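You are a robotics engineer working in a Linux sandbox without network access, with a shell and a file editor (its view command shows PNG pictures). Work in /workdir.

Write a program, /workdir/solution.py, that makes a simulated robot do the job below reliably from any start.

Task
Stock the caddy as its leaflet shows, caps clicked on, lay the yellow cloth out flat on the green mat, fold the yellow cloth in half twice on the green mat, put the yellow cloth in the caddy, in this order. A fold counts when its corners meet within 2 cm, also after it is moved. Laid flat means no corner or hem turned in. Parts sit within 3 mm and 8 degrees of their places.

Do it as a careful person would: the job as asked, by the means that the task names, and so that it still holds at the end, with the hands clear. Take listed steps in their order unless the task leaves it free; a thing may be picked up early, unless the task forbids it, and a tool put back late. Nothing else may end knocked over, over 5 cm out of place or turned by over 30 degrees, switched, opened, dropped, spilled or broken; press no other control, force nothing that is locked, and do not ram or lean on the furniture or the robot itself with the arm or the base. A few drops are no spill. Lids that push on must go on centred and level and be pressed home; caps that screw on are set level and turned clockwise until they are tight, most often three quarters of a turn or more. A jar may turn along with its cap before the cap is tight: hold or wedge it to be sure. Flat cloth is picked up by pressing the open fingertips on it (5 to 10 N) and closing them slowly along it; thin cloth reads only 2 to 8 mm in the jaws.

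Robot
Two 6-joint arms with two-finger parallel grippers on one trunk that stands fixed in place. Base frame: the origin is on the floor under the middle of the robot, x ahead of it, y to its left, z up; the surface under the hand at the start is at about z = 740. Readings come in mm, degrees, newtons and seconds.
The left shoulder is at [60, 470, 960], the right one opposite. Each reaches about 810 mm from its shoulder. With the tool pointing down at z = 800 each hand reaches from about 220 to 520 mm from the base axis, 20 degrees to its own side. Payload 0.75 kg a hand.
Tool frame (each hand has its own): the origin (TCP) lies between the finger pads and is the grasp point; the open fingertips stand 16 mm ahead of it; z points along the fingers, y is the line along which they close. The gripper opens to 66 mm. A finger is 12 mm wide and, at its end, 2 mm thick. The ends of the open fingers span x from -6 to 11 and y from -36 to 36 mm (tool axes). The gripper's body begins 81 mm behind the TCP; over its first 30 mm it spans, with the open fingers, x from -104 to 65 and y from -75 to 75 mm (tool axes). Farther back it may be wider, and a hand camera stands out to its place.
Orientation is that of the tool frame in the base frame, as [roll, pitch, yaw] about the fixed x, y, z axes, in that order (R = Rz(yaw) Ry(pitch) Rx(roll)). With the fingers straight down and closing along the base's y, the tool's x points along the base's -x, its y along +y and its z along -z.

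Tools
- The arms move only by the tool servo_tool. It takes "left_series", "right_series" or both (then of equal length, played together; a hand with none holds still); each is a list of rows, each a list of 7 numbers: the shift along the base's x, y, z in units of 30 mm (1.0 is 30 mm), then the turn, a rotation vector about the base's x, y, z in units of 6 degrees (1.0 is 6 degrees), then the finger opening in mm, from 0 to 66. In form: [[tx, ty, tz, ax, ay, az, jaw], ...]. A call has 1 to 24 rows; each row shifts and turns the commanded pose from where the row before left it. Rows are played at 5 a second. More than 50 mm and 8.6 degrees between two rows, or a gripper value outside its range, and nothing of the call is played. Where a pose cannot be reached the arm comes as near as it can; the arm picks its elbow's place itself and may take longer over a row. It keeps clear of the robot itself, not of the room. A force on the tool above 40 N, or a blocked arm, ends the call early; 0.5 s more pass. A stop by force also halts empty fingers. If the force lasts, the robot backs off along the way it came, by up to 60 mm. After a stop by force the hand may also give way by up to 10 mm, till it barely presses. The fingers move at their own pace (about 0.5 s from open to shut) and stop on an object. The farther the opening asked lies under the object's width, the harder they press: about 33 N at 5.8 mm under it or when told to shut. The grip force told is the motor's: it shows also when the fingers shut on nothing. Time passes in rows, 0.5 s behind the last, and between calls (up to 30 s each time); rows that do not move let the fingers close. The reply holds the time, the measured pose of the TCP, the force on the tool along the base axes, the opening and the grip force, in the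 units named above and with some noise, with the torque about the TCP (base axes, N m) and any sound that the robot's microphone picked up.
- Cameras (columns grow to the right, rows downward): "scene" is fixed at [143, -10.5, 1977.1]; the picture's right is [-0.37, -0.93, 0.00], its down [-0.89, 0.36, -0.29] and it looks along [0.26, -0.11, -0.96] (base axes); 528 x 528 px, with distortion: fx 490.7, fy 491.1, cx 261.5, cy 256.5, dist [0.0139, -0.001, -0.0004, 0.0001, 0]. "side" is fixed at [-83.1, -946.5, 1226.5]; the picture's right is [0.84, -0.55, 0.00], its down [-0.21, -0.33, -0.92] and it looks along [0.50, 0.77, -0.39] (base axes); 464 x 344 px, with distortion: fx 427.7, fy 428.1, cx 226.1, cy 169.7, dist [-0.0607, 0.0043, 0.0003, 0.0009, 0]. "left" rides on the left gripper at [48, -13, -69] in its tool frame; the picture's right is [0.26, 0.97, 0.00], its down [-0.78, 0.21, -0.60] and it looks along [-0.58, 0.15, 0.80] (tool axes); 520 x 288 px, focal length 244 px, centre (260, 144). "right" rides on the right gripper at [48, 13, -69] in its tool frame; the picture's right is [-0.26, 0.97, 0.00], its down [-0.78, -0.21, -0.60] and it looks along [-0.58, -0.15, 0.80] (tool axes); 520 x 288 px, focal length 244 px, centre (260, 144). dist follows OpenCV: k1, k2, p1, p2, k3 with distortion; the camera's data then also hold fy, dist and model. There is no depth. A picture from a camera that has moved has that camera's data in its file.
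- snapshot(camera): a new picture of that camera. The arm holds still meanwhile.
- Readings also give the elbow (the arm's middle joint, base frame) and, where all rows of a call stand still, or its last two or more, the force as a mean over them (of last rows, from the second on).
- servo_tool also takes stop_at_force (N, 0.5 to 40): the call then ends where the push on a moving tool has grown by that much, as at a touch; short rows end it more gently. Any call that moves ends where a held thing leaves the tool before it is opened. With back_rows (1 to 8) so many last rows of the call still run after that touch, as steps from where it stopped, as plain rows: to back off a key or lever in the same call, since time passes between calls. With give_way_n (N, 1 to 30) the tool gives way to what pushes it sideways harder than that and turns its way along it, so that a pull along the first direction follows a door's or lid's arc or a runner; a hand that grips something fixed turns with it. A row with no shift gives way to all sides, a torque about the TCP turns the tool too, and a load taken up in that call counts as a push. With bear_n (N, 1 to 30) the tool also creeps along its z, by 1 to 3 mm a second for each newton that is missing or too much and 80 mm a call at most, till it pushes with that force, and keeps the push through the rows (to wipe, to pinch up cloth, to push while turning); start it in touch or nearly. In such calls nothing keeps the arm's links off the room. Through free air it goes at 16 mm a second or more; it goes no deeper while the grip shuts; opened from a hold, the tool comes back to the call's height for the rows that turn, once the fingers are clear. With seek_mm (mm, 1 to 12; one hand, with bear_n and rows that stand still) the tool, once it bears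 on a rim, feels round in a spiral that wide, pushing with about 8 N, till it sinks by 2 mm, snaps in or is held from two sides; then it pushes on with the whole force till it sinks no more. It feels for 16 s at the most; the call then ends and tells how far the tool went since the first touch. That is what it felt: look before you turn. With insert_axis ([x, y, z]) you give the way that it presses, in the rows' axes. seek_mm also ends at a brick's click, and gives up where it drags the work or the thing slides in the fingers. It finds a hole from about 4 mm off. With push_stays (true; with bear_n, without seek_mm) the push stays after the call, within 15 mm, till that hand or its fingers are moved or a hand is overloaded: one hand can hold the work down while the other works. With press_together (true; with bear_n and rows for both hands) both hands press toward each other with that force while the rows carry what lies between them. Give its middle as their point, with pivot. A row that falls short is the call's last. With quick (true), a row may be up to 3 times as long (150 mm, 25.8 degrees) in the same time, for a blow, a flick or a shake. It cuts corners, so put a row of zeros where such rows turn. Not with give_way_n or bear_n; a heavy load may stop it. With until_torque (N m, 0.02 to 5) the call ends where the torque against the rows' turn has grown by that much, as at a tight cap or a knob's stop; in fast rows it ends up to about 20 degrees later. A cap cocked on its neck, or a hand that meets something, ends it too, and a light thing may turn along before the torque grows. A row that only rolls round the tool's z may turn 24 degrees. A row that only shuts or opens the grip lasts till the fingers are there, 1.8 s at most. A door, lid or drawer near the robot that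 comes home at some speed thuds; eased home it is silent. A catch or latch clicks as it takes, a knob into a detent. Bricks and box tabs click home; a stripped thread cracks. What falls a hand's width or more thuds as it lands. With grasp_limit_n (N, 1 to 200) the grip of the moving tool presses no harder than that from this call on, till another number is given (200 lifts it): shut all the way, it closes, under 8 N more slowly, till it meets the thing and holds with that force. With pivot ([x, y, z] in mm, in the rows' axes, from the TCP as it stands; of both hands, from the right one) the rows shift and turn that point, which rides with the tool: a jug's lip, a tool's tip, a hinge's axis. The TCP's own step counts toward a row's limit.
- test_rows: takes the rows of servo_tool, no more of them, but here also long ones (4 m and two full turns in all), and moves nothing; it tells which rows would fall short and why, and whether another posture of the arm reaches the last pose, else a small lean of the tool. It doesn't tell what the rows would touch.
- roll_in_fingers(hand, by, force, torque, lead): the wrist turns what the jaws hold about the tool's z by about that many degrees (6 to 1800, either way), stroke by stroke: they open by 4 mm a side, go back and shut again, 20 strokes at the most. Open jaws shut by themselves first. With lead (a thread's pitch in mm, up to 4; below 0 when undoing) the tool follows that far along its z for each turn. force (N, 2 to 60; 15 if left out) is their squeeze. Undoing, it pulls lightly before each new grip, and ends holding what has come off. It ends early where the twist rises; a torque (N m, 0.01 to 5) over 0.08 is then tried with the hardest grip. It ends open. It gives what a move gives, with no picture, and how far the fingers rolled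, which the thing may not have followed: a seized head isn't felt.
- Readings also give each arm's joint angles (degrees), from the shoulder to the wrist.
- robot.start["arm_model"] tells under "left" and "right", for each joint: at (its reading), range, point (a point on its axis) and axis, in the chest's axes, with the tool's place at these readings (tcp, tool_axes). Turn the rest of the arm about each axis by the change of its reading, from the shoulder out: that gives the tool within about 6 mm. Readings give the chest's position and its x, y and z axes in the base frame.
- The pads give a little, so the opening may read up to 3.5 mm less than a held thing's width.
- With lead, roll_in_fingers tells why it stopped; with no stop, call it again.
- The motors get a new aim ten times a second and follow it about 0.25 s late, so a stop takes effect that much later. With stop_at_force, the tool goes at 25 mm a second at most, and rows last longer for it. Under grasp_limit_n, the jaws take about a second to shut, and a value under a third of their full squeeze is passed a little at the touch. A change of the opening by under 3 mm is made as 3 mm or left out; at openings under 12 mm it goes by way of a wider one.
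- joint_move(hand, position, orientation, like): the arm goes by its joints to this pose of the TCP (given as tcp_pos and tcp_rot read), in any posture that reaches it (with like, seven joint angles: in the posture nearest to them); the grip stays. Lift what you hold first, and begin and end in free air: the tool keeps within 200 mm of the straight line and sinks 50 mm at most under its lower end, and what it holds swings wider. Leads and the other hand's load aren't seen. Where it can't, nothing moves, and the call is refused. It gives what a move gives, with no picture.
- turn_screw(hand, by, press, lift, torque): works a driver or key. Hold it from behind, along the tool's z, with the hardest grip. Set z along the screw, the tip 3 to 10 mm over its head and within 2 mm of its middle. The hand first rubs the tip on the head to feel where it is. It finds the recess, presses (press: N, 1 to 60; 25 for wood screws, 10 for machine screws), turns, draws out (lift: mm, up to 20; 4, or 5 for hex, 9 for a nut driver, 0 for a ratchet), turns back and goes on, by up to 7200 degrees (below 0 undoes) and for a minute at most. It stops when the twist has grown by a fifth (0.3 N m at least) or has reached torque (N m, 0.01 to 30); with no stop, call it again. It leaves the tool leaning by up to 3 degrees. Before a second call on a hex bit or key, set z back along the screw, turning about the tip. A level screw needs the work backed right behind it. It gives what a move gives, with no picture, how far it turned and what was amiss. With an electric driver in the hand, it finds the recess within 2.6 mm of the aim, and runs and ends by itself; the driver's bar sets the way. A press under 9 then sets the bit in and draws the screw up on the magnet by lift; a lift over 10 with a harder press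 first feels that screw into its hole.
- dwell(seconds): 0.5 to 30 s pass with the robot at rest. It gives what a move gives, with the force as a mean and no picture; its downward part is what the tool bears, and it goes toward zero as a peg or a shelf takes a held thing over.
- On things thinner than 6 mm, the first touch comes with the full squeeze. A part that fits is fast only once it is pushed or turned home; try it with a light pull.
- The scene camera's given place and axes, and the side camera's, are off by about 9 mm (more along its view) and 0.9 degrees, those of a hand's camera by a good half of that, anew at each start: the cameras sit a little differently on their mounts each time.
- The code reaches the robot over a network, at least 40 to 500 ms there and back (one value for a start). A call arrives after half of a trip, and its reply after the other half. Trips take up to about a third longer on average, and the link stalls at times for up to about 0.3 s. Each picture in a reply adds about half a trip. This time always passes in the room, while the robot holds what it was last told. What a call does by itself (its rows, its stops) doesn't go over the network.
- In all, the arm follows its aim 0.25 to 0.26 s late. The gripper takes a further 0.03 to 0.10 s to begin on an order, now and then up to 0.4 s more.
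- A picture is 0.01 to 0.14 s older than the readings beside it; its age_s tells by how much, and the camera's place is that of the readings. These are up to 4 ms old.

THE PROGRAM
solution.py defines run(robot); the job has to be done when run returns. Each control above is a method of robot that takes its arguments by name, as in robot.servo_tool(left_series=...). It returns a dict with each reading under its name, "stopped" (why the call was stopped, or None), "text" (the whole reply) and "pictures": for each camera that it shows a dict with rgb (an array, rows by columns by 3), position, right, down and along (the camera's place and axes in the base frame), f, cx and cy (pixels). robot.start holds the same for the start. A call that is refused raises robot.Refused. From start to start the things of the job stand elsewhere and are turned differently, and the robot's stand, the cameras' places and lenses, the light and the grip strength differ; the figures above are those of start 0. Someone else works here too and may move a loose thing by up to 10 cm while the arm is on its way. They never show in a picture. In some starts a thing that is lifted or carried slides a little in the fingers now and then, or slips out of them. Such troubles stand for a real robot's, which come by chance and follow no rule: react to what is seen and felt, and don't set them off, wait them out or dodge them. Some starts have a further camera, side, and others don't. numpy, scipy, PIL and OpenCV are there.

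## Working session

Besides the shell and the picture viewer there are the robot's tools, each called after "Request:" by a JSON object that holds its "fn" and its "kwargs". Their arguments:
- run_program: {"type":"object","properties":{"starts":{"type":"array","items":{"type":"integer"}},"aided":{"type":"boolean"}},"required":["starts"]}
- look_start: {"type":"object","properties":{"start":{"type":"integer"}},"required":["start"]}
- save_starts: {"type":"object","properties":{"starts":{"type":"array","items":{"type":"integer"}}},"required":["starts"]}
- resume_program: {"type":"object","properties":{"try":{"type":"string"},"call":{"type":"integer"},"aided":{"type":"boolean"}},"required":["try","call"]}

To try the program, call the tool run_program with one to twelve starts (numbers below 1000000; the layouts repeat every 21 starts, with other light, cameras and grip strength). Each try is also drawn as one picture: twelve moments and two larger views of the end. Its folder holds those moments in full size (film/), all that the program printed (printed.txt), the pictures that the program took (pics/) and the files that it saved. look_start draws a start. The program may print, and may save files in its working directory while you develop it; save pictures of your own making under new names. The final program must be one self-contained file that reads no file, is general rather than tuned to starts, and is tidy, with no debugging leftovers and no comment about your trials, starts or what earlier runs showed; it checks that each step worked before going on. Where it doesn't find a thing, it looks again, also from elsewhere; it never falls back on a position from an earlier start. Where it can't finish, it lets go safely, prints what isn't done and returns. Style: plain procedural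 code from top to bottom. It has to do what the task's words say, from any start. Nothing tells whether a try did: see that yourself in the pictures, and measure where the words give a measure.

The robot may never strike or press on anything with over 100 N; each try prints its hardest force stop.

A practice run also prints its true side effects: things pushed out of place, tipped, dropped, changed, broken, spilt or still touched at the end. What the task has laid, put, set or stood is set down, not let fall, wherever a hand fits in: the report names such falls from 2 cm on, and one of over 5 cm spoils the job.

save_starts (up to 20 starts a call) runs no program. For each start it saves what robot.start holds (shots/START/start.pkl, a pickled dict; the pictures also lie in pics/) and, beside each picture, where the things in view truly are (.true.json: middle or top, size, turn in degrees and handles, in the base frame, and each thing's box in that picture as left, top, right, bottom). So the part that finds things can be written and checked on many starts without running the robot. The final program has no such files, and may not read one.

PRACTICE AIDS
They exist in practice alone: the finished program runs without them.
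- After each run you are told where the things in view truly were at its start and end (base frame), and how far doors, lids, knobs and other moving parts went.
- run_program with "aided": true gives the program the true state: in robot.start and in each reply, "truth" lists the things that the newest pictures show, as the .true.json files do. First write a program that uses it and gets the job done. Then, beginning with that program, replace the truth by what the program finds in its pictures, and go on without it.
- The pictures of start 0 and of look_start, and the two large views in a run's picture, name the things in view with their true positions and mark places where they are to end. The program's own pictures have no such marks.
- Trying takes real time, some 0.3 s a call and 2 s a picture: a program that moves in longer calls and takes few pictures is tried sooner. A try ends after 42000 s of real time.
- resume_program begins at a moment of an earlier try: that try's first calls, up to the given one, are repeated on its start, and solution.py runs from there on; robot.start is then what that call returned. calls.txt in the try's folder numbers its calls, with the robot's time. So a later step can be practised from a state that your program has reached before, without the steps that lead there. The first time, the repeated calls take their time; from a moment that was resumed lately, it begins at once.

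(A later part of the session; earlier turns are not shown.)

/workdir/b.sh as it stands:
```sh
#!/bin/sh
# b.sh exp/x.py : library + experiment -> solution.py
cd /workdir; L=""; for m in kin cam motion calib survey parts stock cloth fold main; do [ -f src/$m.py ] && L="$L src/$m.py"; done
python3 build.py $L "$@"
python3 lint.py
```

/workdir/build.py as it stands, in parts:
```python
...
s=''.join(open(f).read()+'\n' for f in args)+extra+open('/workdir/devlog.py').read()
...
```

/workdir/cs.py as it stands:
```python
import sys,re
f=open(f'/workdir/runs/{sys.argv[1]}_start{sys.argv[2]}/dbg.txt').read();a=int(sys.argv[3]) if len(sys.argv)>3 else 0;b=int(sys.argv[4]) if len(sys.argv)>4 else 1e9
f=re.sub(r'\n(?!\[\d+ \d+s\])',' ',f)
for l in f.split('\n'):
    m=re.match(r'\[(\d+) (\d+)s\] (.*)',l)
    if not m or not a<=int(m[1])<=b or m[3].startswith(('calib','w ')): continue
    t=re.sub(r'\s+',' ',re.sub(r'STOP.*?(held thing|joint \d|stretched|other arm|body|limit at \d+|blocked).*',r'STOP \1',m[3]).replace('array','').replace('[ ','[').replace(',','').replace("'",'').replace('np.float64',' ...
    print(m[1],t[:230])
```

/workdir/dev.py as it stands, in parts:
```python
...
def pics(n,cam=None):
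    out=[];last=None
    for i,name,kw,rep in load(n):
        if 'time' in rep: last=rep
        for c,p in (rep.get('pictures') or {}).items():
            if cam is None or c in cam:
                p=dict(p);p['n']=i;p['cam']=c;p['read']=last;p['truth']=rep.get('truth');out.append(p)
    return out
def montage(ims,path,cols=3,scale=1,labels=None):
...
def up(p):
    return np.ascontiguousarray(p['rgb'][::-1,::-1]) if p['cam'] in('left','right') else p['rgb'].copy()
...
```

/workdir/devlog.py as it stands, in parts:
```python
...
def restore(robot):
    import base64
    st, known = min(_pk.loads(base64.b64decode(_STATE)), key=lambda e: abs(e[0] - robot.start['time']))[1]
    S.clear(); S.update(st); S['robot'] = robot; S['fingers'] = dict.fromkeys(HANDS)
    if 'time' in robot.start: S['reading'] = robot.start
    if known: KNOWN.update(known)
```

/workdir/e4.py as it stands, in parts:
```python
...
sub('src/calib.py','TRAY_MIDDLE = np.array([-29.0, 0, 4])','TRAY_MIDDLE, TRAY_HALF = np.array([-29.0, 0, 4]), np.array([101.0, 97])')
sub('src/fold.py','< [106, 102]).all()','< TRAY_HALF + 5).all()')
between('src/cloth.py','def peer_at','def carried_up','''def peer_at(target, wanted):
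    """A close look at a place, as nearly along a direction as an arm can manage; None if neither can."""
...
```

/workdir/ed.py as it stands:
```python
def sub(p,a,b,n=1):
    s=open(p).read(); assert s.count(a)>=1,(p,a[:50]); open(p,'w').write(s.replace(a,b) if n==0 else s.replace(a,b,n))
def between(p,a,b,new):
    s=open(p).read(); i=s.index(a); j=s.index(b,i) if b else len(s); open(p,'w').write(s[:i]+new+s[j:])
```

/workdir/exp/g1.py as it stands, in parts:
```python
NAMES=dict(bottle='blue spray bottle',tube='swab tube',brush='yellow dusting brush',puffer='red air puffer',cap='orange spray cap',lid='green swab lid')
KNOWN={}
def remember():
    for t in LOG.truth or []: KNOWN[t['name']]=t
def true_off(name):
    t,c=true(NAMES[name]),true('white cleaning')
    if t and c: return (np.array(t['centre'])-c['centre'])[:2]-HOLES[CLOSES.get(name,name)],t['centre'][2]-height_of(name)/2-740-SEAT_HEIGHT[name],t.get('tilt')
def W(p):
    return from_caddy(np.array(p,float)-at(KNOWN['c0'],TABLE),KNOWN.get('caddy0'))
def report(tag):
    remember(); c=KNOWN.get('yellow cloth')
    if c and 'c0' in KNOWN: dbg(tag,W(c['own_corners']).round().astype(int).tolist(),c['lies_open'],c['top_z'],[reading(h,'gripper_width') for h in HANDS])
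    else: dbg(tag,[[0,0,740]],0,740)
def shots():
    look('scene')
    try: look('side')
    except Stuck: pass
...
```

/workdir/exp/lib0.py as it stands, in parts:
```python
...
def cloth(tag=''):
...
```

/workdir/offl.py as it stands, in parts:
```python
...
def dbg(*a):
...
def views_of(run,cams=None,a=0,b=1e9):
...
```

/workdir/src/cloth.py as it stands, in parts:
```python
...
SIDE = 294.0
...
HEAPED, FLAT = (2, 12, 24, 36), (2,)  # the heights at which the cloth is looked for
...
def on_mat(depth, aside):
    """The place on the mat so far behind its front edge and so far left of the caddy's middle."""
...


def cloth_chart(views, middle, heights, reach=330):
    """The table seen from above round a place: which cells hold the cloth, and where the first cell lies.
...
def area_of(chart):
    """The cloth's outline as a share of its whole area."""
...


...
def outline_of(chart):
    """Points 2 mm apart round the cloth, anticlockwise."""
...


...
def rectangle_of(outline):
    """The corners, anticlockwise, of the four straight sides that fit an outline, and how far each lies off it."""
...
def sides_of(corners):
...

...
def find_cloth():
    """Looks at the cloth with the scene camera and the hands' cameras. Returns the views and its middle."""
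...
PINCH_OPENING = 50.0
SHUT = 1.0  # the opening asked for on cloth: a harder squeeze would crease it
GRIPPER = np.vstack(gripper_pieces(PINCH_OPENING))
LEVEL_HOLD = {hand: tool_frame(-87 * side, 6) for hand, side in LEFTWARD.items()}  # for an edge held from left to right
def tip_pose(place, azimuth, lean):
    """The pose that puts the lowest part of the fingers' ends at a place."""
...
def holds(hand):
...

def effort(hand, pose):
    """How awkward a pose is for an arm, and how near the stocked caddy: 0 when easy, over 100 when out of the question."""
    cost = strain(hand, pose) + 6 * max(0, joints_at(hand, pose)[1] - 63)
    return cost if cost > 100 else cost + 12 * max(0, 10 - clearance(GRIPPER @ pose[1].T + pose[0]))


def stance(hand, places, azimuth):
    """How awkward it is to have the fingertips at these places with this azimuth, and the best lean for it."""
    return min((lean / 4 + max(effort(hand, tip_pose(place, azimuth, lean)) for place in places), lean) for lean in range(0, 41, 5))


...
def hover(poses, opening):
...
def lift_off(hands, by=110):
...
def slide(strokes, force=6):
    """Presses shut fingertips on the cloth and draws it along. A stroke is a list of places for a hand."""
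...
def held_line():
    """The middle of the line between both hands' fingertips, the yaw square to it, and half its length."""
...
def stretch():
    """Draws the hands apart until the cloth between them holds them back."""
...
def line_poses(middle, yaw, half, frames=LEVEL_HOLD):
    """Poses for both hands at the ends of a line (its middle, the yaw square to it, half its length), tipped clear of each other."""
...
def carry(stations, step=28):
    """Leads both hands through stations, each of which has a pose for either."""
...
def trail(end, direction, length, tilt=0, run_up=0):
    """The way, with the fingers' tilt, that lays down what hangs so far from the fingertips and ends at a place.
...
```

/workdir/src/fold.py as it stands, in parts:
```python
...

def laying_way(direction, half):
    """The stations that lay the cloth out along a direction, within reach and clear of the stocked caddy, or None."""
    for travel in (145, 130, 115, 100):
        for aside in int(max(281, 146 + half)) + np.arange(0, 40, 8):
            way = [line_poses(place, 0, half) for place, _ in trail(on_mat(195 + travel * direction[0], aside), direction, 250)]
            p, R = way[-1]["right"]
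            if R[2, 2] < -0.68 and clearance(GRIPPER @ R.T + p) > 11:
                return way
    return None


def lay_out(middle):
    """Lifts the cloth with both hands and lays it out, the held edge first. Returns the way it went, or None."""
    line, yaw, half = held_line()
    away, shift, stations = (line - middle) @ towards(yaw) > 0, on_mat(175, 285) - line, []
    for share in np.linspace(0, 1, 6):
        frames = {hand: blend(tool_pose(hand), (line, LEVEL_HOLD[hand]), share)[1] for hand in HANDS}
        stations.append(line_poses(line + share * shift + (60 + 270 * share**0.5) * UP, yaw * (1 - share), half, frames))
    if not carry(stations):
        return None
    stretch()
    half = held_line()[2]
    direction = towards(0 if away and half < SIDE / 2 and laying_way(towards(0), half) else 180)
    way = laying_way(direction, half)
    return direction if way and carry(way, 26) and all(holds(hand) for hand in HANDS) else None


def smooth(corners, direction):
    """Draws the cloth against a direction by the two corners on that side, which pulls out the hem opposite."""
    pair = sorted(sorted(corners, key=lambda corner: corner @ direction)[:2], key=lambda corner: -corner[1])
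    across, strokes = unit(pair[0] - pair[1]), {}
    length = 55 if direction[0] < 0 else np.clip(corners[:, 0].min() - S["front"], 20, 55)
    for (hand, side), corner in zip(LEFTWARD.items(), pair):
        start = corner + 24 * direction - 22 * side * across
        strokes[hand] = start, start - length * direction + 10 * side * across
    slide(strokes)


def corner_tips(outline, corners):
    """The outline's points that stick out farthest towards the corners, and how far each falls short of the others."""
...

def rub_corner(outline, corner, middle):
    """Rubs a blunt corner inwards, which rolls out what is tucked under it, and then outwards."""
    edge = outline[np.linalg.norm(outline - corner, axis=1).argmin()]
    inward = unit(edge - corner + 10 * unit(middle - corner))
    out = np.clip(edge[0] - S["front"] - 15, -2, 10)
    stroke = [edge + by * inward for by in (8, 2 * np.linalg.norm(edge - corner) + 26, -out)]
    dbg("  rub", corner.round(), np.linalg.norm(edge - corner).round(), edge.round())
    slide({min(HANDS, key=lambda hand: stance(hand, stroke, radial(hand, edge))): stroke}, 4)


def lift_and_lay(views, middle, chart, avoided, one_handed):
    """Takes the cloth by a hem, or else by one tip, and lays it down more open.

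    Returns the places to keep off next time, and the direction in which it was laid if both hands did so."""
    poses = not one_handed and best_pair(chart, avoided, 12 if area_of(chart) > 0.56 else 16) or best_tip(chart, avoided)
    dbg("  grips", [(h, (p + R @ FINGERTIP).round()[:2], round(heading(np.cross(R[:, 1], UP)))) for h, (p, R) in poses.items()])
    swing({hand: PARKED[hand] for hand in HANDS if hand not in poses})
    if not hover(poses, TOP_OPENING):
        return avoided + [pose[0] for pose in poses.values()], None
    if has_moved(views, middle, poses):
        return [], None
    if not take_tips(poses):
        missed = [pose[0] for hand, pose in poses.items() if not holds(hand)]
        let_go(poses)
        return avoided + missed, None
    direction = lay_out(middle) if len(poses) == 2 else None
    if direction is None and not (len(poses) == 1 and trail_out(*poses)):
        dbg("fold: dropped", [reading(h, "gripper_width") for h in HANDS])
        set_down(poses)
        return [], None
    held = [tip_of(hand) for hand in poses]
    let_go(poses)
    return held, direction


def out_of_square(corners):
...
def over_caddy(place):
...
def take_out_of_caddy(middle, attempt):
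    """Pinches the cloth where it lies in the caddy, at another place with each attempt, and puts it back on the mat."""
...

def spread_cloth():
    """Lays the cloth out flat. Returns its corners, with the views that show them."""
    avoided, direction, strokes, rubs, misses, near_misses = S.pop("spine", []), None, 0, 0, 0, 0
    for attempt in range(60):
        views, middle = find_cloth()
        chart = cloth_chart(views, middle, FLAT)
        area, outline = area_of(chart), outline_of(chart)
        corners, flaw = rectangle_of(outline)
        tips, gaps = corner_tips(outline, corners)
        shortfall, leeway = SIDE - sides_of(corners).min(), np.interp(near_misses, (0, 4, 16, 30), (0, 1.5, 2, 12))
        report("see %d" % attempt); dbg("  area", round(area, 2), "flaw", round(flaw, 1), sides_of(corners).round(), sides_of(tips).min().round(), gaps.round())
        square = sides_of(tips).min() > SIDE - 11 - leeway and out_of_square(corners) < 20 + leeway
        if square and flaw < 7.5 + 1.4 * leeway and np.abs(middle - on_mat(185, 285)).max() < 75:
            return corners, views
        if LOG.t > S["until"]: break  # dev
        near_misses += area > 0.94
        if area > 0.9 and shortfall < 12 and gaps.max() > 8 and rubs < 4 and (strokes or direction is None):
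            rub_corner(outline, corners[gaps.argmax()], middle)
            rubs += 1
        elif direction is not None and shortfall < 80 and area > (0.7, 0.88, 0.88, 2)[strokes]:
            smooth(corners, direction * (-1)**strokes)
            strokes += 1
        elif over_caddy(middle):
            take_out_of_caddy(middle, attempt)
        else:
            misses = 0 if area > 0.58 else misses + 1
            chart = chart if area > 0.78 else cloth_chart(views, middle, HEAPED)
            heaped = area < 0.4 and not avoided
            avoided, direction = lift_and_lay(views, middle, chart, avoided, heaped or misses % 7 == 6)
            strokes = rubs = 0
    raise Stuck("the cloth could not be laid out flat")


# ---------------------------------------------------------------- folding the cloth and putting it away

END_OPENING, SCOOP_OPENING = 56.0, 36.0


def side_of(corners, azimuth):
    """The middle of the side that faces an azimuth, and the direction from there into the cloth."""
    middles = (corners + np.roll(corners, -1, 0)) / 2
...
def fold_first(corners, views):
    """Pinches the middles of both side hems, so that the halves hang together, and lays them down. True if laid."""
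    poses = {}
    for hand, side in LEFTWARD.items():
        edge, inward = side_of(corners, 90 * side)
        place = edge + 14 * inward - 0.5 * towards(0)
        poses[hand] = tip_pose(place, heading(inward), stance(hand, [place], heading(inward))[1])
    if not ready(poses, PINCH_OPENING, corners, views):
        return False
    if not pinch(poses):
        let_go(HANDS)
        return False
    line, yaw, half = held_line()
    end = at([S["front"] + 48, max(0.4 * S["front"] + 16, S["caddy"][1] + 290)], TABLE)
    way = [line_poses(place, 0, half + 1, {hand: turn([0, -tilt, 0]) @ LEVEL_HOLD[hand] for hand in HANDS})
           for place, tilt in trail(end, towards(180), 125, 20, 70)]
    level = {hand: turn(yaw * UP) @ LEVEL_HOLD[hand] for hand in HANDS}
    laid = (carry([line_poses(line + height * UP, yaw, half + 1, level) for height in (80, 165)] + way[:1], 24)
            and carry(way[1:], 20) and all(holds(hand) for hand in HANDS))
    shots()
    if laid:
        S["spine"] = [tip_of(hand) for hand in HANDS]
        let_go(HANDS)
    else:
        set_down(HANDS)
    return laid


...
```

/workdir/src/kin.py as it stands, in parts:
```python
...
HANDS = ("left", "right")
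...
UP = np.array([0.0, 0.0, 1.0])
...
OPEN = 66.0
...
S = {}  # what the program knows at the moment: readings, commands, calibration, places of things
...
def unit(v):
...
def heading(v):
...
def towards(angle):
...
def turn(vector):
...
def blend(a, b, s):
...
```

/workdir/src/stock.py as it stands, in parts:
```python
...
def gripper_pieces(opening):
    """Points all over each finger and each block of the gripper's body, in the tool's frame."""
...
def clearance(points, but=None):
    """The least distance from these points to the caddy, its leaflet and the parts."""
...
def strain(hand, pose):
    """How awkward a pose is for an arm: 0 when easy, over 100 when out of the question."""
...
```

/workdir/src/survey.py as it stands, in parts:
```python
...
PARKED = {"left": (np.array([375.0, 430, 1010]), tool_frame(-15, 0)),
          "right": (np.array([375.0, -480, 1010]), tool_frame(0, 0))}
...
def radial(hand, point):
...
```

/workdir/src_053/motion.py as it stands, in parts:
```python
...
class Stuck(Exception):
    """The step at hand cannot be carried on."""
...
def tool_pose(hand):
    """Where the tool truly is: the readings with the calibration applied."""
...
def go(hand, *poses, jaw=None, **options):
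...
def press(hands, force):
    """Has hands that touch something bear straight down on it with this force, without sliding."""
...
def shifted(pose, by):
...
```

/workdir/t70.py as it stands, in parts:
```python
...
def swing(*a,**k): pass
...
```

View /workdir/v/a.jpg

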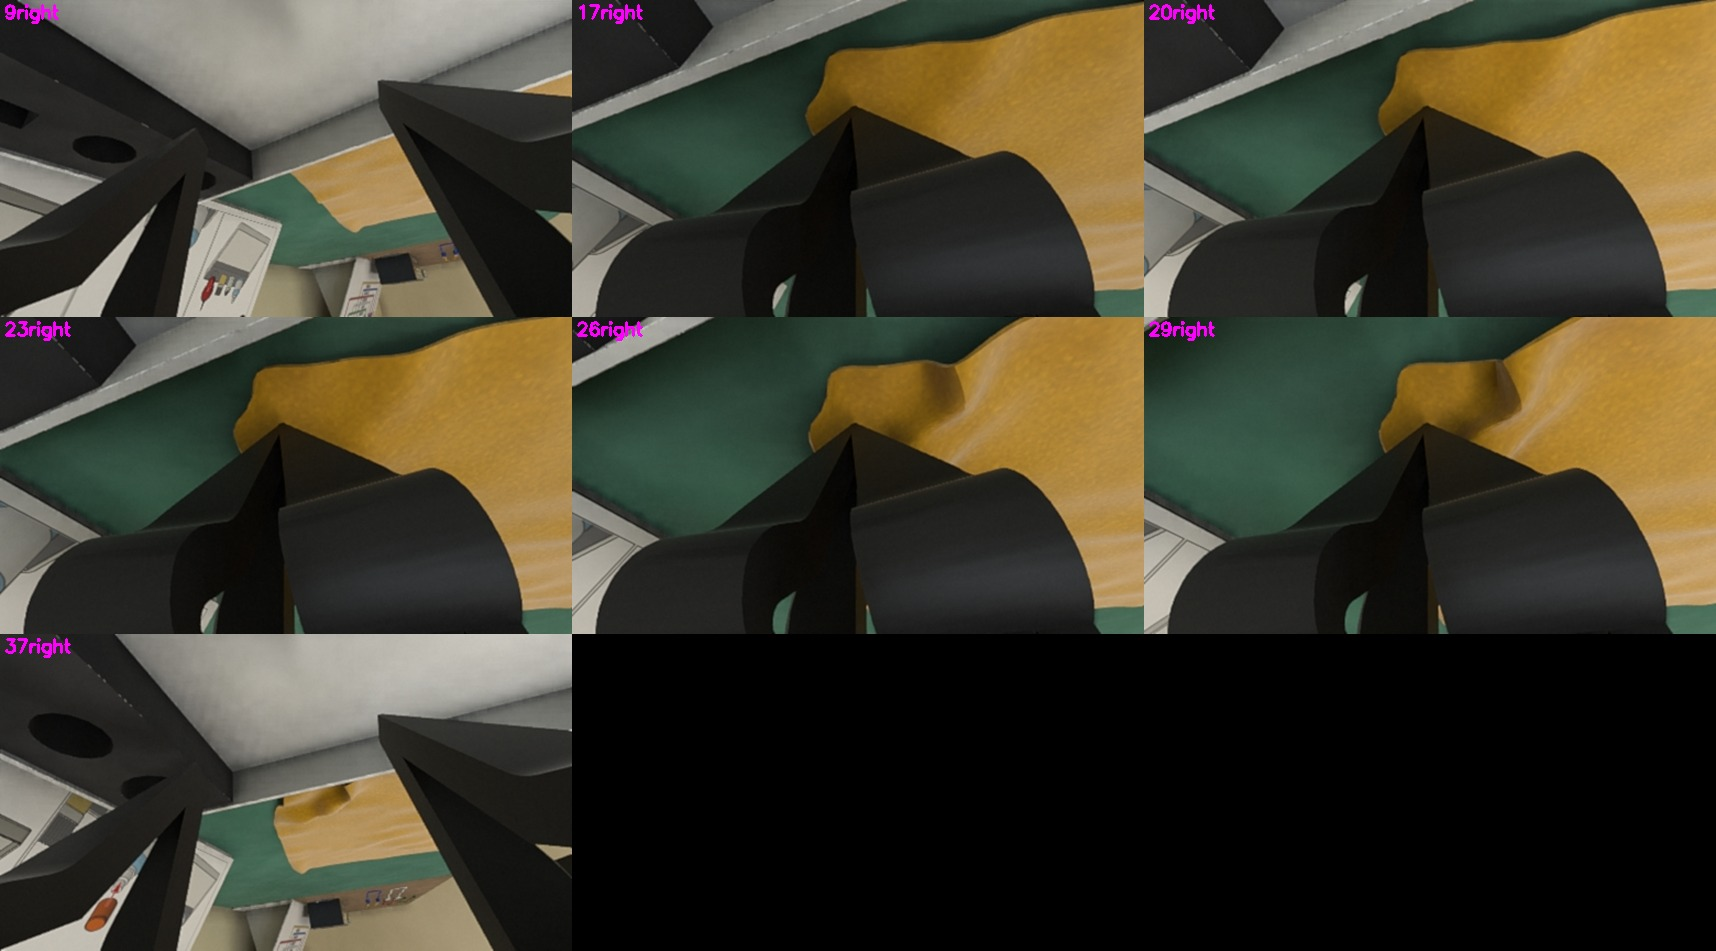

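```bash
cd /workdir && rm -rf src_059 && cp -r src src_059 && cat ed.py && cat > e1.py <<'E'
from ed import *
f='src/fold.py'
between(f,'def laying_way(','def smooth(','''def laying_way(direction, half):
    """The stations that lay the cloth out along a direction, within reach and clear of the stocked caddy, or None.

    They end with a short step back, lest the strip of cloth beyond the pinches be dragged under."""
    for travel in (150, 135, 120, 105):
        for aside in int(max(281, 146 + half)) + np.arange(0, 40, 8):
            end = on_mat(195 + travel * direction[0], aside)
            path = [(place, 0) for place, _ in trail(end, direction, 250)[:4]] + [
                (end - back * direction + height * UP, tilt) for back, height, tilt in ((45, 62, 8), (0, 55, 16), (20, 20, 16))]
            way = [line_poses(place, 0, half, {hand: turn(tilt * np.cross(direction, UP)) @ LEVEL_HOLD[hand] for hand in HANDS})
                   for place, tilt in path]
            p, R = way[-1]["right"]
            if R[2, 2] < -0.66 and clearance(GRIPPER @ R.T + p) > 11:
                return way
    return None


def lay_out(middle, turn_over):
    """Lifts the cloth with both hands and lays it out, the held edge first. Returns the way it went, or None."""
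    line, yaw, half = held_line()
    away, shift, stations = ((line - middle) @ towards(yaw) > 0) != turn_over, on_mat(175, 285) - line, []
    for share in np.linspace(0, 1, 6):
        frames = {hand: blend(tool_pose(hand), (line, LEVEL_HOLD[hand]), share)[1] for hand in HANDS}
        stations.append(line_poses(line + share * shift + (60 + 270 * share**0.5) * UP, yaw * (1 - share), half, frames))
    if not carry(stations):
        return None
    stretch()
    half = held_line()[2]
    direction = towards(0 if away and half < SIDE / 2 and laying_way(towards(0), half) else 180)
    way = laying_way(direction, half)
    dbg("  lay", direction[0].round(), "over" if turn_over else "", away)
    return direction if way and carry(way, 26) and all(holds(hand) for hand in HANDS) else None


''')
between(f,'def rub_corner(','def lift_and_lay(','''def blunt_end(outline, corner, middle):
    """The outline's point nearest to where a corner should be, and the direction from there into the cloth."""
    edge = outline[np.linalg.norm(outline - corner, axis=1).argmin()]
    return edge, unit(edge - corner + 10 * unit(middle - corner))


def rub_corner(outline, corner, middle):
    """Rubs a blunt corner inwards, which rolls out what is tucked under it, and then outwards."""
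    edge, inward = blunt_end(outline, corner, middle)
    out = np.clip(edge[0] - S["front"] - 15, -2, 10)
    stroke = [edge + by * inward for by in (11, 2 * np.linalg.norm(edge - corner) + 28, -out)]
    dbg("  rub", corner.round(), np.linalg.norm(edge - corner).round(), edge.round())
    slide({min(HANDS, key=lambda hand: stance(hand, stroke, radial(hand, edge))): stroke}, 4)


def iron_corner(outline, corner, middle):
    """Brushes a curled corner outwards and presses it flat, with a fingertip on either side of its crease."""
    edge, inward = blunt_end(outline, corner, middle)
    gap = np.linalg.norm(edge - corner)
    crease = corner + max(gap, 10.5) * inward
    run_up, height = (2 * gap + 6, 5) if gap > 9 else (20, 10)
    (cost, lean), azimuth, hand = min(
        (np.add(stance(hand, [crease, crease + run_up * inward], heading(inward) + side + by), [abs(by) / 3, 0]).tolist(),
         heading(inward) + side + by, hand) for hand in HANDS for side in (-90, 90) for by in (0, -20, 20, -40, 40))
    pose = tip_pose(crease, azimuth, lean)
    dbg("  iron", hand, round(cost), lean, round(azimuth), corner.round(), round(gap, 1))
    if cost < 150 and hover({hand: shifted(pose, run_up * inward)}, 9):
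        if (go(hand, *[shifted(pose, run_up * inward + z * UP) for z in (30, height)], step=26)
                and go(hand, shifted(pose, 3.5 * UP), shifted(pose, UP), step=8)):
            press([hand], 8)
        lift_off([hand])
        swing({hand: PARKED[hand]}, OPEN)


''')
sub(f,'def lift_and_lay(views, middle, chart, avoided, one_handed):','def lift_and_lay(views, middle, chart, avoided, one_handed, turn_over):')
sub(f,'direction = lay_out(middle) if','direction = lay_out(middle, turn_over) if')
between(f,'def spread_cloth(','# ---------------------------------------------------------------- folding','''def spread_cloth():
    """Lays the cloth out flat. Returns its corners, with the views that show them.

    The cloth keeps its creases. A corner that is creased under comes open only once the cloth lies the other way up."""
    avoided, direction, done, misses, near_misses = S.pop("spine", []), None, [], 0, 0
    for attempt in range(100):
        views, middle = find_cloth()
        chart = cloth_chart(views, middle, FLAT)
        area, outline = area_of(chart), outline_of(chart)
        corners, flaw = rectangle_of(outline)
        tips, gaps = corner_tips(outline, corners)
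        shortfall, leeway = SIDE - sides_of(corners).min(), np.interp(near_misses, (0, 10, 40, 60), (0, 1, 2, 10))
        report("see %d" % attempt); dbg("  area", round(area, 2), "flaw", round(flaw, 1), sides_of(corners).round(), sides_of(tips).min().round(), gaps.round())
        square = shortfall < 9 + leeway and out_of_square(corners) < 20 + leeway and np.abs(middle - on_mat(185, 285)).max() < 75
        sharp = sides_of(tips).min() > SIDE - 11 - leeway and max(flaw, gaps.max()) < 7.5 + leeway
        if square and sharp and done[-1:] == ["iron"]:
            return corners, views
        if LOG.t > S["until"]: break  # dev
        near_misses += area > 0.94
        strokes = done.count("smooth")
        spread_out = area > 0.9 and shortfall < 12 and (strokes or direction is None or square and sharp)
        if spread_out and gaps.max() > 11 and done.count("rub") < 2 + (gaps.max() > 22) and "iron" not in done:
            rub_corner(outline, corners[gaps.argmax()], middle)
            done.append("rub")
        elif spread_out and gaps.max() < 24 and done.count("iron") < 1 + (gaps.max() < 11):
            for i in np.flatnonzero((gaps > 5.5) | (np.arange(4) == np.argmax(corners @ towards(135)))):
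                iron_corner(outline, corners[i], middle)
            done.append("iron")
        elif direction is not None and shortfall < 80 and area > (0.7, 0.88, 0.88, 2)[strokes] and not (square and "iron" in done):
            smooth(corners, direction * (-1)**strokes)
            done.append("smooth")
        elif over_caddy(middle):
            take_out_of_caddy(middle, attempt)
        else:
            misses = 0 if area > 0.58 else misses + 1
            chart = chart if area > 0.78 else cloth_chart(views, middle, HEAPED)
            one_handed = area < 0.4 and not avoided or misses % 7 == 6
            avoided, direction = lift_and_lay(views, middle, chart, avoided, one_handed, "rub" in done and gaps.max() > 11)
            done = []
    raise Stuck("the cloth could not be laid out flat")


''')
E
python3 e1.py && cat > exp/f15.py <<'E'
def run(robot):
    restore(robot); S['leeway']=99; S['until']=robot.start['time']+270
    try: spread_cloth(); print('flat')
    except Stuck as e: print(e)
E
./b.sh exp/g1.py exp/f15.py --resume 054_start64 193; cat > t79.py <<'E'
from offl import *
import time
for run in ('054_start64','054_start83','054_start66','053_start46'):
    V,K=views_of('runs/'+run,None,0,1)
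    print(run,S['caddy'],S['front'])
    for d in (0,180):
        for half in (120,135):
            w=laying_way(towards(d),half)
            print(d,half,None if w is None else [(h,(w[-1][h][0]).round().tolist(),w[-1][h][1][:,2].round(2).tolist(),[round(strain(h,s[h])) for s in w]) for h in HANDS])
    m=on_mat(185,285)
    for az in (-135,-45,45,135):
        c=m+208*towards(az);inward=-towards(az);crease=c+10.5*inward;t=time.time()
        print(az,min((np.add(stance(hand, [crease, crease + 20 * inward], heading(inward) + side + by), [abs(by) / 3, 0]).tolist(), heading(inward) + side + by, hand) for hand in HANDS for side in (-90, 90) for by in (0, -20, 20, -40, 40)),round(time.time()-t,1))
E
python3 t79.py
```

```text
def sub(p,a,b,n=1):
    s=open(p).read(); assert s.count(a)>=1,(p,a[:50]); open(p,'w').write(s.replace(a,b) if n==0 else s.replace(a,b,n))
def between(p,a,b,new):
    s=open(p).read(); i=s.index(a); j=s.index(b,i) if b else len(s); open(p,'w').write(s[:i]+new+s[j:])
duplicates []
054_start64 [ 488.08 -252.37    0.19] 244.07853346873446
0 120 [('left', [565.0, 146.0, 776.0], [0.28, -0.15, -0.95], [0, 0, 0, 0, 0, 1, 0]), ('right', [565.0, -89.0, 776.0], [0.28, 0.15, -0.95], [0, 0, 0, 0, 4, 3, 2])]
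0 135 [('left', [565.0, 160.0, 776.0], [0.28, -0.1, -0.95], [0, 0, 0, 0, 0, 0, 0]), ('right', [565.0, -103.0, 776.0], [0.28, 0.1, -0.95], [0, 0, 0, 0, 3, 4, 2])]
180 120 [('left', [314.0, 146.0, 776.0], [-0.27, -0.15, -0.95], [3, 3, 4, 0, 0, 0, 0]), ('right', [314.0, -89.0, 776.0], [-0.27, 0.15, -0.95], [3, 4, 3, 0, 0, 0, 0])]
180 135 [('left', [314.0, 160.0, 776.0], [-0.27, -0.1, -0.96], [3, 3, 3, 0, 0, 0, 0]), ('right', [314.0, -103.0, 776.0], [-0.27, 0.1, -0.96], [3, 4, 3, 0, 0, 0, 0])]
-135 ([0.0, 0.0], np.float64(-44.99999999999999), 'right') 0.1
-45 ([81.52888830998502, 20.0], np.float64(85.0), 'right') 0.1
45 ([3.75, 15.0], np.float64(-45.0), 'left') 0.1
135 ([0.0, 0.0], np.float64(-135.0), 'left') 0.1
054_start83 [ 504.26 -257.73   -0.08] 260.25963023157817
0 120 [('left', [581.0, 140.0, 776.0], [0.28, -0.1, -0.95], [0, 0, 0, 0, 0, 2, 0]), ('right', [580.0, -94.0, 776.0], [0.33, 0.14, -0.93], [0, 0, 0, 0, 4, 4, 3])]
0 135 [('left', [581.0, 155.0, 776.0], [0.28, -0.1, -0.95], [0, 0, 0, 0, 0, 0, 0]), ('right', [581.0, -108.0, 776.0], [0.28, 0.1, -0.95], [0, 0, 0, 0, 4, 3, 4])]
180 120 [('left', [330.0, 141.0, 776.0], [-0.27, -0.15, -0.95], [4, 4, 3, 0, 0, 0, 0]), ('right', [330.0, -94.0, 776.0], [-0.27, 0.15, -0.95], [4, 4, 4, 0, 0, 0, 0])]
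180 135 [('left', [330.0, 155.0, 776.0], [-0.27, -0.1, -0.96], [4, 4, 3, 0, 0, 0, 0]), ('right', [330.0, -108.0, 776.0], [-0.27, 0.1, -0.96], [4, 4, 3, 0, 0, 0, 0])]
-135 ([0.0, 0.0], np.float64(-44.99999999999999), 'right') 0.1
-45 ([113.4661084504711, 25.0], np.float64(85.0), 'right') 0.1
45 ([3.75, 15.0], np.float64(-45.0), 'left') 0.1
135 ([0.0, 0.0], np.float64(-135.0), 'left') 0.1
054_start66 [ 549.47 -254.87    0.49] 303.4653872170304
0 120 [('left', [622.0, 144.0, 775.0], [0.39, -0.17, -0.9], [0, 0, 0, 3, 4, 4, 3]), ('right', [621.0, -93.0, 775.0], [0.46, 0.23, -0.86], [0, 0, 0, 3, 4, 4, 4])]
0 135 [('left', [623.0, 159.0, 776.0], [0.37, -0.15, -0.92], [0, 0, 0, 3, 4, 4, 3]), ('right', [621.0, -107.0, 775.0], [0.44, 0.21, -0.87], [0, 0, 0, 3, 4, 4, 3])]
180 120 [('left', [373.0, 144.0, 776.0], [-0.27, -0.15, -0.95], [4, 4, 3, 0, 0, 0, 0]), ('right', [373.0, -91.0, 776.0], [-0.27, 0.15, -0.95], [3, 4, 3, 0, 0, 0, 0])]
180 135 [('left', [373.0, 158.0, 776.0], [-0.27, -0.1, -0.96], [4, 3, 3, 0, 0, 0, 0]), ('right', [373.0, -106.0, 776.0], [-0.27, 0.1, -0.96], [3, 4, 3, 0, 0, 0, 0])]
-135 ([0.0, 0.0], np.float64(-44.99999999999999), 'right') 0.1
-45 ([161.2410320466061, 40.0], np.float64(5.0), 'right') 0.0
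45 ([7.5, 30.0], np.float64(-45.0), 'left') 0.1
135 ([0.0, 0.0], np.float64(-135.0), 'left') 0.1
053_start46 [ 496.53 -251.01    0.8 ] 253.25654750919216
0 120 [('left', [574.0, 147.0, 776.0], [0.28, -0.1, -0.95], [0, 0, 0, 0, 1, 4, 0]), ('right', [573.0, -87.0, 776.0], [0.31, 0.12, -0.94], [0, 0, 0, 0, 4, 3, 4])]
0 135 [('left', [574.0, 162.0, 776.0], [0.28, -0.1, -0.95], [0, 0, 0, 0, 0, 2, 0]), ('right', [574.0, -102.0, 776.0], [0.28, 0.1, -0.95], [0, 0, 0, 0, 3, 3, 4])]
180 120 [('left', [323.0, 148.0, 776.0], [-0.27, -0.15, -0.95], [4, 4, 3, 0, 0, 0, 0]), ('right', [323.0, -88.0, 776.0], [-0.27, 0.15, -0.95], [3, 4, 3, 0, 0, 0, 0])]
180 135 [('left', [323.0, 162.0, 776.0], [-0.27, -0.1, -0.96], [4, 4, 4, 0, 0, 0, 0]), ('right', [323.0, -102.0, 776.0], [-0.27, 0.1, -0.96], [3, 3, 3, 0, 0, 0, 0])]
-135 ([0.0, 0.0], np.float64(-44.99999999999999), 'right') 0.1
-45 ([125.24311240233898, 25.0], np.float64(85.0), 'right') 0.1
45 ([4.310322178064382, 15.0], np.float64(-45.0), 'left') 0.1
135 ([0.0, 0.0], np.float64(-135.0), 'left') 0.1
```

```bash
cd /workdir && sed -n 1,52p src/stock.py; grep -n "def gripper_pieces" -A22 src/*.py; cat > t80.py <<'E'
from offl import *
G9=np.vstack(gripper_pieces(9))
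for run in ('054_start83','054_start66'):
    V,K=views_of('runs/'+run,None,0,1)
    for aside in (285,300):
        c=on_mat(185,aside)+208*towards(-45);crease=c+10.5*towards(135)
        for az in (5,25,45,65,85):
            out=[]
            for lean in range(10,41,10):
                p,R=tip_pose(crease,az,lean)
                out.append((lean,round(strain('right',(p,R))),round(clearance(GRIPPER@R.T+p)),round(clearance(G9@R.T+p))))
            print(run,aside,az,out)
E
python3 t80.py
```

```text
# ---------------------------------------------------------------- stocking the caddy

HOLES = {"bottle": (101.5, 69.5), "tube": (101.5, 21.7), "brush": (101.5, -20), "puffer": (101.5, -67.3)}
CLOSES = {"lid": "tube", "cap": "bottle"}
SEAT_HEIGHT = {"bottle": 4, "tube": 4, "brush": 4, "puffer": 4, "lid": 76, "cap": 90}  # of the foot, over the mat
ENTRY_HEIGHT = {"bottle": 26, "tube": 26, "brush": 26, "puffer": 26, "lid": 87, "cap": 110}
GRIP_HEIGHT = {"bottle": 60, "tube": 60, "brush": 62, "puffer": 50, "lid": 10, "cap": 12}
GRIP_FORCE = {"bottle": 25, "tube": 20, "brush": 25, "puffer": 28, "lid": 28, "cap": 28}
SQUEEZED = {"puffer": (31, 72)}  # heights between which the grip changes a part's outline
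PAD = np.array([4.0, 0, 8])  # the middle of the pads, in the tool's frame
CARRY_HEIGHT = 122.0
EARLY = 6.5  # a part that stops so far above its seat's mouth hangs lower in the fingers than it looked
PART_VIEWS = {"right": [((380, -430, 1020), 0, -20), ((360, -240, 1020), 20, -22), ((350, -100, 985), 50, -8)],
              "left": [((335, 90, 1010), -45, -22)]}


def seat_of(name):
    return from_caddy(np.array([*HOLES[CLOSES.get(name, name)], SEAT_HEIGHT[name]], float))


def grip_width(name, across=0):
    if name == "brush":
        return 2 * (section(name, 50)[0] if across else BRUSH_HALF_WIDTH)
    return 2 * section(name, GRIP_HEIGHT[name])[0]


def gripper_pieces(opening):
    """Points all over each finger and each block of the gripper's body, in the tool's frame."""
    fingers = [np.array([[x, side * (opening / 2 + share * min(2 + 0.48 * d, 23)), TIP - d] for d in range(0, 85, 4)
                         for x in np.linspace(max(-0.42 * d, -29), min(10 + 0.27 * d, 27), 3 + d // 10)
                         for share in (0.1, 1)]) for side in (-1, 1)]
    blocks = [(np.linspace(-32, 22, 5), np.linspace(-76, 76, 13), (-68, -97)),
              (np.linspace(35, 66, 3), np.linspace(-5, 28, 3), (-66, -90)),
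              (np.linspace(-106, -40, 5), np.linspace(-48, 48, 7), (-92, -135))]
    return fingers + [np.vstack([grid(xs, ys, z) for z in zs]) for xs, ys, zs in blocks]


def clearance(points, but=None):
    """The least distance from these points to the caddy, its leaflet and the parts."""
    local = to_caddy(points)
    outside, inside = np.max(np.abs(local) - CADDY_HIGH, 1), np.min(TRAY_HALF - np.abs(local - TRAY_MIDDLE)[:, :2], 1)
    gaps = [np.maximum(outside, inside), S["leaflet"] + 0.3 * local[:, 2] - points[:, 0]]
    for name, foot in [*S["feet"].items(), *((name, seat_of(name)) for name in S["seated"])]:
        if name not in (but, CLOSES.get(but)):
            heights, radii, _ = zip(*PROFILES[name])
            z = points[:, 2] - foot[2]
            radius = BRUSH_HALF_WIDTH if name == "brush" else np.interp(z, heights, radii)
            gaps.append(np.maximum(np.linalg.norm((points - foot)[:, :2], axis=1) - radius, z - heights[-1]))
    return np.min(gaps)


src/stock.py:28:def gripper_pieces(opening):
src/stock.py-29-    """Points all over each finger and each block of the gripper's body, in the tool's frame."""
src/stock.py-30-    fingers = [np.array([[x, side * (opening / 2 + share * min(2 + 0.48 * d, 23)), TIP - d] for d in range(0, 85, 4)
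src/stock.py-31-                         for x in np.linspace(max(-0.42 * d, -29), min(10 + 0.27 * d, 27), 3 + d // 10)
src/stock.py-32-                         for share in (0.1, 1)]) for side in (-1, 1)]
src/stock.py-33-    blocks = [(np.linspace(-32, 22, 5), np.linspace(-76, 76, 13), (-68, -97)),
src/stock.py-34-              (np.linspace(35, 66, 3), np.linspace(-5, 28, 3), (-66, -90)),
src/stock.py-35-              (np.linspace(-106, -40, 5), np.linspace(-48, 48, 7), (-92, -135))]
src/stock.py-36-    return fingers + [np.vstack([grid(xs, ys, z) for z in zs]) for xs, ys, zs in blocks]
src/stock.py-37-
src/stock.py-38-
src/stock.py-39-def clearance(points, but=None):
src/stock.py-40-    """The least distance from these points to the caddy, its leaflet and the parts."""
src/stock.py-41-    local = to_caddy(points)
src/stock.py-42-    outside, inside = np.max(np.abs(local) - CADDY_HIGH, 1), np.min(TRAY_HALF - np.abs(local - TRAY_MIDDLE)[:, :2], 1)
src/stock.py-43-    gaps = [np.maximum(outside, inside), S["leaflet"] + 0.3 * local[:, 2] - points[:, 0]]
src/stock.py-44-    for name, foot in [*S["feet"].items(), *((name, seat_of(name)) for name in S["seated"])]:
src/stock.py-45-        if name not in (but, CLOSES.get(but)):
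src/stock.py-46-            heights, radii, _ = zip(*PROFILES[name])
src/stock.py-47-            z = points[:, 2] - foot[2]
src/stock.py-48-            radius = BRUSH_HALF_WIDTH if name == "brush" else np.interp(z, heights, radii)
src/stock.py-49-            gaps.append(np.maximum(np.linalg.norm((points - foot)[:, :2], axis=1) - radius, z - heights[-1]))
src/stock.py-50-    return np.min(gaps)
054_start83 285 5 [(10, 212, -8, -8), (20, 5, -7, -7), (30, 0, -1, 9), (40, 2, -1, 13)]
054_start83 285 25 [(10, 212, -11, -11), (20, 3, -10, -10), (30, 0, -6, -6), (40, 16, -2, -2)]
054_start83 285 45 [(10, 212, -3, -3), (20, 3, -11, -11), (30, 0, -11, -11), (40, 15, -11, -11)]
054_start83 285 65 [(10, 213, 9, 15), (20, 5, -1, -1), (30, 0, -12, -9), (40, 2, -14, -14)]
054_start83 285 85 [(10, 214, 6, 6), (20, 209, 6, 6), (30, 5, -4, -4), (40, 2, -10, -10)]
054_start83 300 5 [(10, 215, 5, 5), (20, 7, 6, 6), (30, 0, 10, 14), (40, 2, 8, 27)]
054_start83 300 25 [(10, 214, 2, 2), (20, 5, 1, 1), (30, 0, 3, 3), (40, 14, 0, 4)]
054_start83 300 45 [(10, 214, 6, 6), (20, 5, -8, -8), (30, 0, -13, -13), (40, 14, -12, -12)]
054_start83 300 65 [(10, 215, 20, 25), (20, 7, 13, 13), (30, 0, -2, -2), (40, 2, -6, -6)]
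054_start83 300 85 [(10, 216, 13, 13), (20, 211, 8, 8), (30, 6, 7, 7), (40, 4, -9, -9)]
054_start66 285 5 [(10, 222, -7, -7), (20, 214, -6, -6), (30, 7, -1, 10), (40, 0, -1, 13)]
054_start66 285 25 [(10, 221, -10, -10), (20, 212, -9, -9), (30, 4, -5, -5), (40, 10, -3, -1)]
054_start66 285 45 [(10, 221, -5, -5), (20, 213, -11, -11), (30, 4, -10, -10), (40, 7, -9, -9)]
054_start66 285 65 [(10, 222, 9, 14), (20, 215, -3, -2), (30, 208, -13, -11), (40, 2, -13, -12)]
054_start66 285 85 [(10, 224, 7, 7), (20, 219, 8, 8), (30, 215, -4, -4), (40, 211, -11, -11)]
054_start66 300 5 [(10, 224, 5, 5), (20, 216, 5, 5), (30, 209, 9, 14), (40, 3, 8, 27)]
054_start66 300 25 [(10, 223, 2, 2), (20, 214, 2, 2), (30, 6, 3, 3), (40, 8, 0, 4)]
054_start66 300 45 [(10, 223, 4, 4), (20, 215, -8, -8), (30, 6, -11, -11), (40, 6, -11, -11)]
054_start66 300 65 [(10, 224, 18, 24), (20, 217, 12, 12), (30, 210, -4, -4), (40, 4, -7, -7)]
054_start66 300 85 [(10, 226, 13, 13), (20, 221, 9, 9), (30, 216, 8, 8), (40, 212, -9, -9)]
```

```bash
cd /workdir && cat > e1.py <<'E'
from ed import *
c='src/cloth.py';f='src/fold.py'
sub(c,'GRIPPER = np.vstack(gripper_pieces(PINCH_OPENING))','GRIPPER, SHUT_GRIPPER = (np.vstack(gripper_pieces(opening)) for opening in (PINCH_OPENING, 9))')
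sub(c,'def effort(hand, pose):','def effort(hand, pose, gripper=GRIPPER):')
sub(c,'10 - clearance(GRIPPER @ pose[1].T + pose[0]))','10 - clearance(gripper @ pose[1].T + pose[0]))')
sub(c,'def stance(hand, places, azimuth):','def stance(hand, places, azimuth, gripper=SHUT_GRIPPER):')
sub(c,'''    return min((lean / 4 + max(effort(hand, tip_pose(place, azimuth, lean)) for place in places), lean) for lean in range(0, 41, 5))''',
'''    return min((lean / 4 + max(effort(hand, tip_pose(place, azimuth, lean), gripper) for place in places), lean)
               for lean in range(0, 41, 5))''')
sub(f,'stance(hand, [place], heading(inward))[1]','stance(hand, [place], heading(inward), GRIPPER)[1]')
sub(f,'if cost < 150 and hover({hand: shifted','if cost < 110 and hover({hand: shifted')
sub(f,'for by in (0, -20, 20, -40, 40))','for by in (0, -20, 20, -42, 42))')
E
python3 e1.py && ./b.sh exp/g1.py exp/f15.py --resume 054_start64 193; python3 t79.py | grep -v "^0\|^180"
```

```text
duplicates []
-135 ([0.0, 0.0], np.float64(-44.99999999999999), 'right') 0.1
-45 ([22.083333333333336, 35.0], np.float64(5.0), 'right') 0.1
45 ([3.75, 15.0], np.float64(-45.0), 'left') 0.1
135 ([0.0, 0.0], np.float64(-135.0), 'left') 0.1
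-135 ([0.0, 0.0], np.float64(-44.99999999999999), 'right') 0.1
-45 ([22.083333333333336, 35.0], np.float64(5.0), 'right') 0.1
45 ([3.75, 15.0], np.float64(-45.0), 'left') 0.1
135 ([0.0, 0.0], np.float64(-135.0), 'left') 0.1
-135 ([0.0, 0.0], np.float64(-44.99999999999999), 'right') 0.1
-45 ([23.746775657886694, 40.0], np.float64(5.0), 'right') 0.0
45 ([7.5, 30.0], np.float64(-45.0), 'left') 0.1
135 ([0.0, 0.0], np.float64(-135.0), 'left') 0.1
-135 ([0.0, 0.0], np.float64(-44.99999999999999), 'right') 0.1
-45 ([22.083333333333336, 35.0], np.float64(5.0), 'right') 0.1
45 ([4.310322178064382, 15.0], np.float64(-45.0), 'left') 0.1
135 ([0.0, 0.0], np.float64(-135.0), 'left') 0.1
```

Request:
{"fn": "resume_program", "kwargs": {"try": "054_start64", "call": 193, "aided": true}}

```text
start 64: the program ran to its end; ended at 636 s after 170 calls; force stops 0; side effects: none; picture: runs/060_start64/film.png
truly, at the start (base frame, mm): blue spray bottle middle [412.0, -445.0, 793.0], turned 9.0 degrees; swab tube middle [510.0, -413.0, 781.0], turned 136.0 degrees; yellow dusting brush middle [323.0, -206.0, 785.0], turned -73.0 degrees; red air puffer middle [404.0, 41.0, 796.0], turned -85.0 degrees; orange spray cap middle [329.0, -28.0, 752.0], turned -75.0 degrees; green swab lid middle [328.0, -149.0, 748.0], turned 165.0 degrees; yellow cloth middle [509.0, -32.0, 756.0], its own corners [[458.0, 3.0, 741.0], [438.0, -77.0, 749.0], [621.0, -75.0, 741.0], [522.0, 33.0, 741.0]], 27% lying open; green mat top [574.0, 15.0, 740.0], turned -90.0 degrees; caddy top [471.0, -260.0, 744.0], turned -90.0 degrees; white cleaning caddy middle [500.0, -260.0, 754.0], turned -90.0 degrees
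truly, at the end (base frame, mm): blue spray bottle middle [412.0, -445.0, 793.0], turned 9.0 degrees; swab tube middle [510.0, -413.0, 781.0], turned 136.0 degrees; yellow dusting brush middle [323.0, -206.0, 785.0], turned -73.0 degrees; red air puffer middle [509.0, -540.0, 763.0], turned -146.0 degrees; orange spray cap middle [375.0, -386.0, 751.0], turned 54.0 degrees; green swab lid middle [459.0, -415.0, 748.0], turned 9.0 degrees; yellow cloth middle [415.0, -11.0, 741.0], its own corners [[273.0, 144.0, 743.0], [267.0, -147.0, 755.0], [557.0, -159.0, 742.0], [570.0, 128.0, 741.0]], 100% lying open; green mat top [574.0, 15.0, 740.0], turned -90.0 degrees; caddy top [471.0, -260.0, 744.0], turned -90.0 degrees; white cleaning caddy middle [500.0, -260.0, 754.0], turned -90.0 degrees
[170 636s] the cloth could not be laid out flat
```

```bash
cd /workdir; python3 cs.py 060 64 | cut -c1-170
```

```text
5 see 0 [[592 152 741|539 -121 741|260 -95 741|305 197 741]] 1.0 749.0 [66.0 65.6]
5 area 1.03 flaw 15.1 [299. 299. 291. 299.] 279.0 [3. 18. 5. 4.]
5 rub [554. -141. 740.] 15.0 [545. -129. 740.]
11 slid [(right ([-6.3 9.6 -0.9]))]
17 see 1 [[602 140 741|549 -136 741|269 -105 741|313 184 741]] 1.0 748.0 [66.0 65.6]
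17 area 1.03 flaw 14.6 [300. 303. 291. 295.] 281.0 [3. 17. 5. 5.]
17 rub [564. -157. 740.] 15.0 [554. -146. 740.]
22 see 2 [[602 140 741|549 -136 741|269 -105 741|313 184 741]] 1.0 748.0 [66.0 65.6]
22 area 1.03 flaw 14.2 [300. 303. 292. 294.] 283.0 [3. 15. 6. 3.]
22 iron right 163 30.0 5 [563. -157. 740.] 14.2
22 iron left 6 25.0 -46 [603. 144. 740.] 5.8
28 iron left 0 0.0 -151 [314. 186. 740.] 3.3
39 see 3 [[604 140 741|548 -136 741|269 -105 741|313 186 741]] 1.0 746.0 [66.0 65.6]
39 area 1.03 flaw 14.3 [299. 303. 295. 295.] 281.0 [3. 15. 4. 3.]
39 hem 19 True
39 grips [(left ([343. 168.]) -94) (right ([306. -94.]) 75)]
42 lost 0
48 pinch [(left ([345.1 168. 740.6]) 2.4) (right ([300.7 -93. 738.7]) 8.2)]
51 stretched 1 276
51 lay 1.0 over True
60 see 4 [[360 177 749|374 -104 751|582 -119 742|557 173 743]] 0.84 765.0 [65.6 65.6]
60 area 0.87 flaw 13.3 [262. 300. 237. 298.] 237.0 [17. 8. 6. 5.]
66 slid [(left ([2.9 0.7 0.7])) (right ([2.9 -0.8 -1.4]))]
72 see 5 [[313 175 747|326 -110 754|535 -122 742|512 171 743]] 0.82 765.0 [65.6 66.0]
72 area 0.87 flaw 12.4 [261. 301. 238. 300.] 237.0 [15. 6. 7. 4.]
72 hem 37 True
72 grips [(left ([346. 163.]) -79) (right ([349. -101.]) 82)]
75 lost 0
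80 STOP held thing
81 pinch [(left ([341.7 159.9 741.1]) 2.4) (right ([345.7 -98.8 739.4]) 2.4)]
84 stretched 1 266
84 lay -1.0 False
93 see 6 [[285 166 741|268 -114 743|524 -126 741|528 168 741]] 0.89 762.0 [66.0 66.0]
93 area 0.93 flaw 7.5 [270. 300. 264. 296.] 258.0 [8. 6. 3. 8.]
99 slid [(left ([-10.8 -17.5 0.9])) (right ([-7.4 12.4 -0.6]))]
105 see 7 [[280 163 741|291 -117 753|568 -128 741|570 164 741]] 0.93 766.0 [65.6 66.0]
105 area 0.96 flaw 14.4 [263. 298. 283. 302.] 268.0 [10. 6. 2. 10.]
111 slid [(left ([4.6 -1.2 1.1])) (right ([0.9 -1.4 -1.4]))]
117 see 8 [[245 170 742|248 -105 750|529 -133 741|537 160 741]] 0.95 755.0 [66.0 66.0]
117 area 0.98 flaw 13.1 [272. 297. 287. 301.] 272.0 [13. 7. 2. 6.]
123 slid [(left ([-6.4 -18.9 1.3])) (right ([-4.1 11.3 -0. ]))]
129 see 9 [[286 169 743|292 -114 754|574 -133 741|581 158 741]] 0.99 754.0 [66.0 66.0]
129 area 1.03 flaw 12.2 [295. 297. 295. 300.] 281.0 [12. 6. 3. 6.]
129 rub [279. -128. 740.] 12.0 [290. -123. 740.]
135 slid [(right ([2.5 -0.5 -1.4]))]
141 see 10 [[281 160 741|275 -125 754|560 -147 741|573 148 741]] 1.0 754.0 [66.0 65.6]
141 area 1.04 flaw 12.8 [300. 301. 293. 301.] 286.0 [13. 2. 3. 6.]
141 rub [262. -138. 740.] 13.0 [274. -133. 740.]
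147 slid [(right ([4.4 -3. -1.4]))]
153 see 11 [[269 149 741|262 -136 754|546 -151 742|560 136 741]] 0.99 754.0 [66.0 65.6]
153 area 1.03 flaw 14.2 [302. 294. 293. 303.] 287.0 [15. 4. 1. 6.]
153 iron right 0 0.0 124 [247. -150. 740.] 14.2
159 iron left 0 0.0 -139 [266. 152. 740.] 6.5
170 see 12 [[260 151 743|255 -140 755|545 -151 742|557 136 741]] 1.0 755.0 [65.8 66.0]
170 area 1.04 flaw 9.5 [300. 294. 296. 303.] 291.0 [10. 3. 2. 3.]
```

```bash
cd /workdir && cat > t77.py <<'E'
from offl import *
import sys
run=sys.argv[1];ns=[int(x) for x in sys.argv[2:]]
P=pics(run,['left','right'])
ims=[];lab=[]
for p in P:
    if p['n'] in ns:
        ims.append(cv2.resize(p['rgb'][:,100:460],None,fx=1.25,fy=1.25,interpolation=cv2.INTER_CUBIC));lab.append(str(p['n'])+p['cam'])
montage(ims,'v/a.jpg',cols=4,labels=lab)
E
python3 t77.py runs/060_start64 59 71 92 104 116 128 152 169
```

```text
(no output)
```

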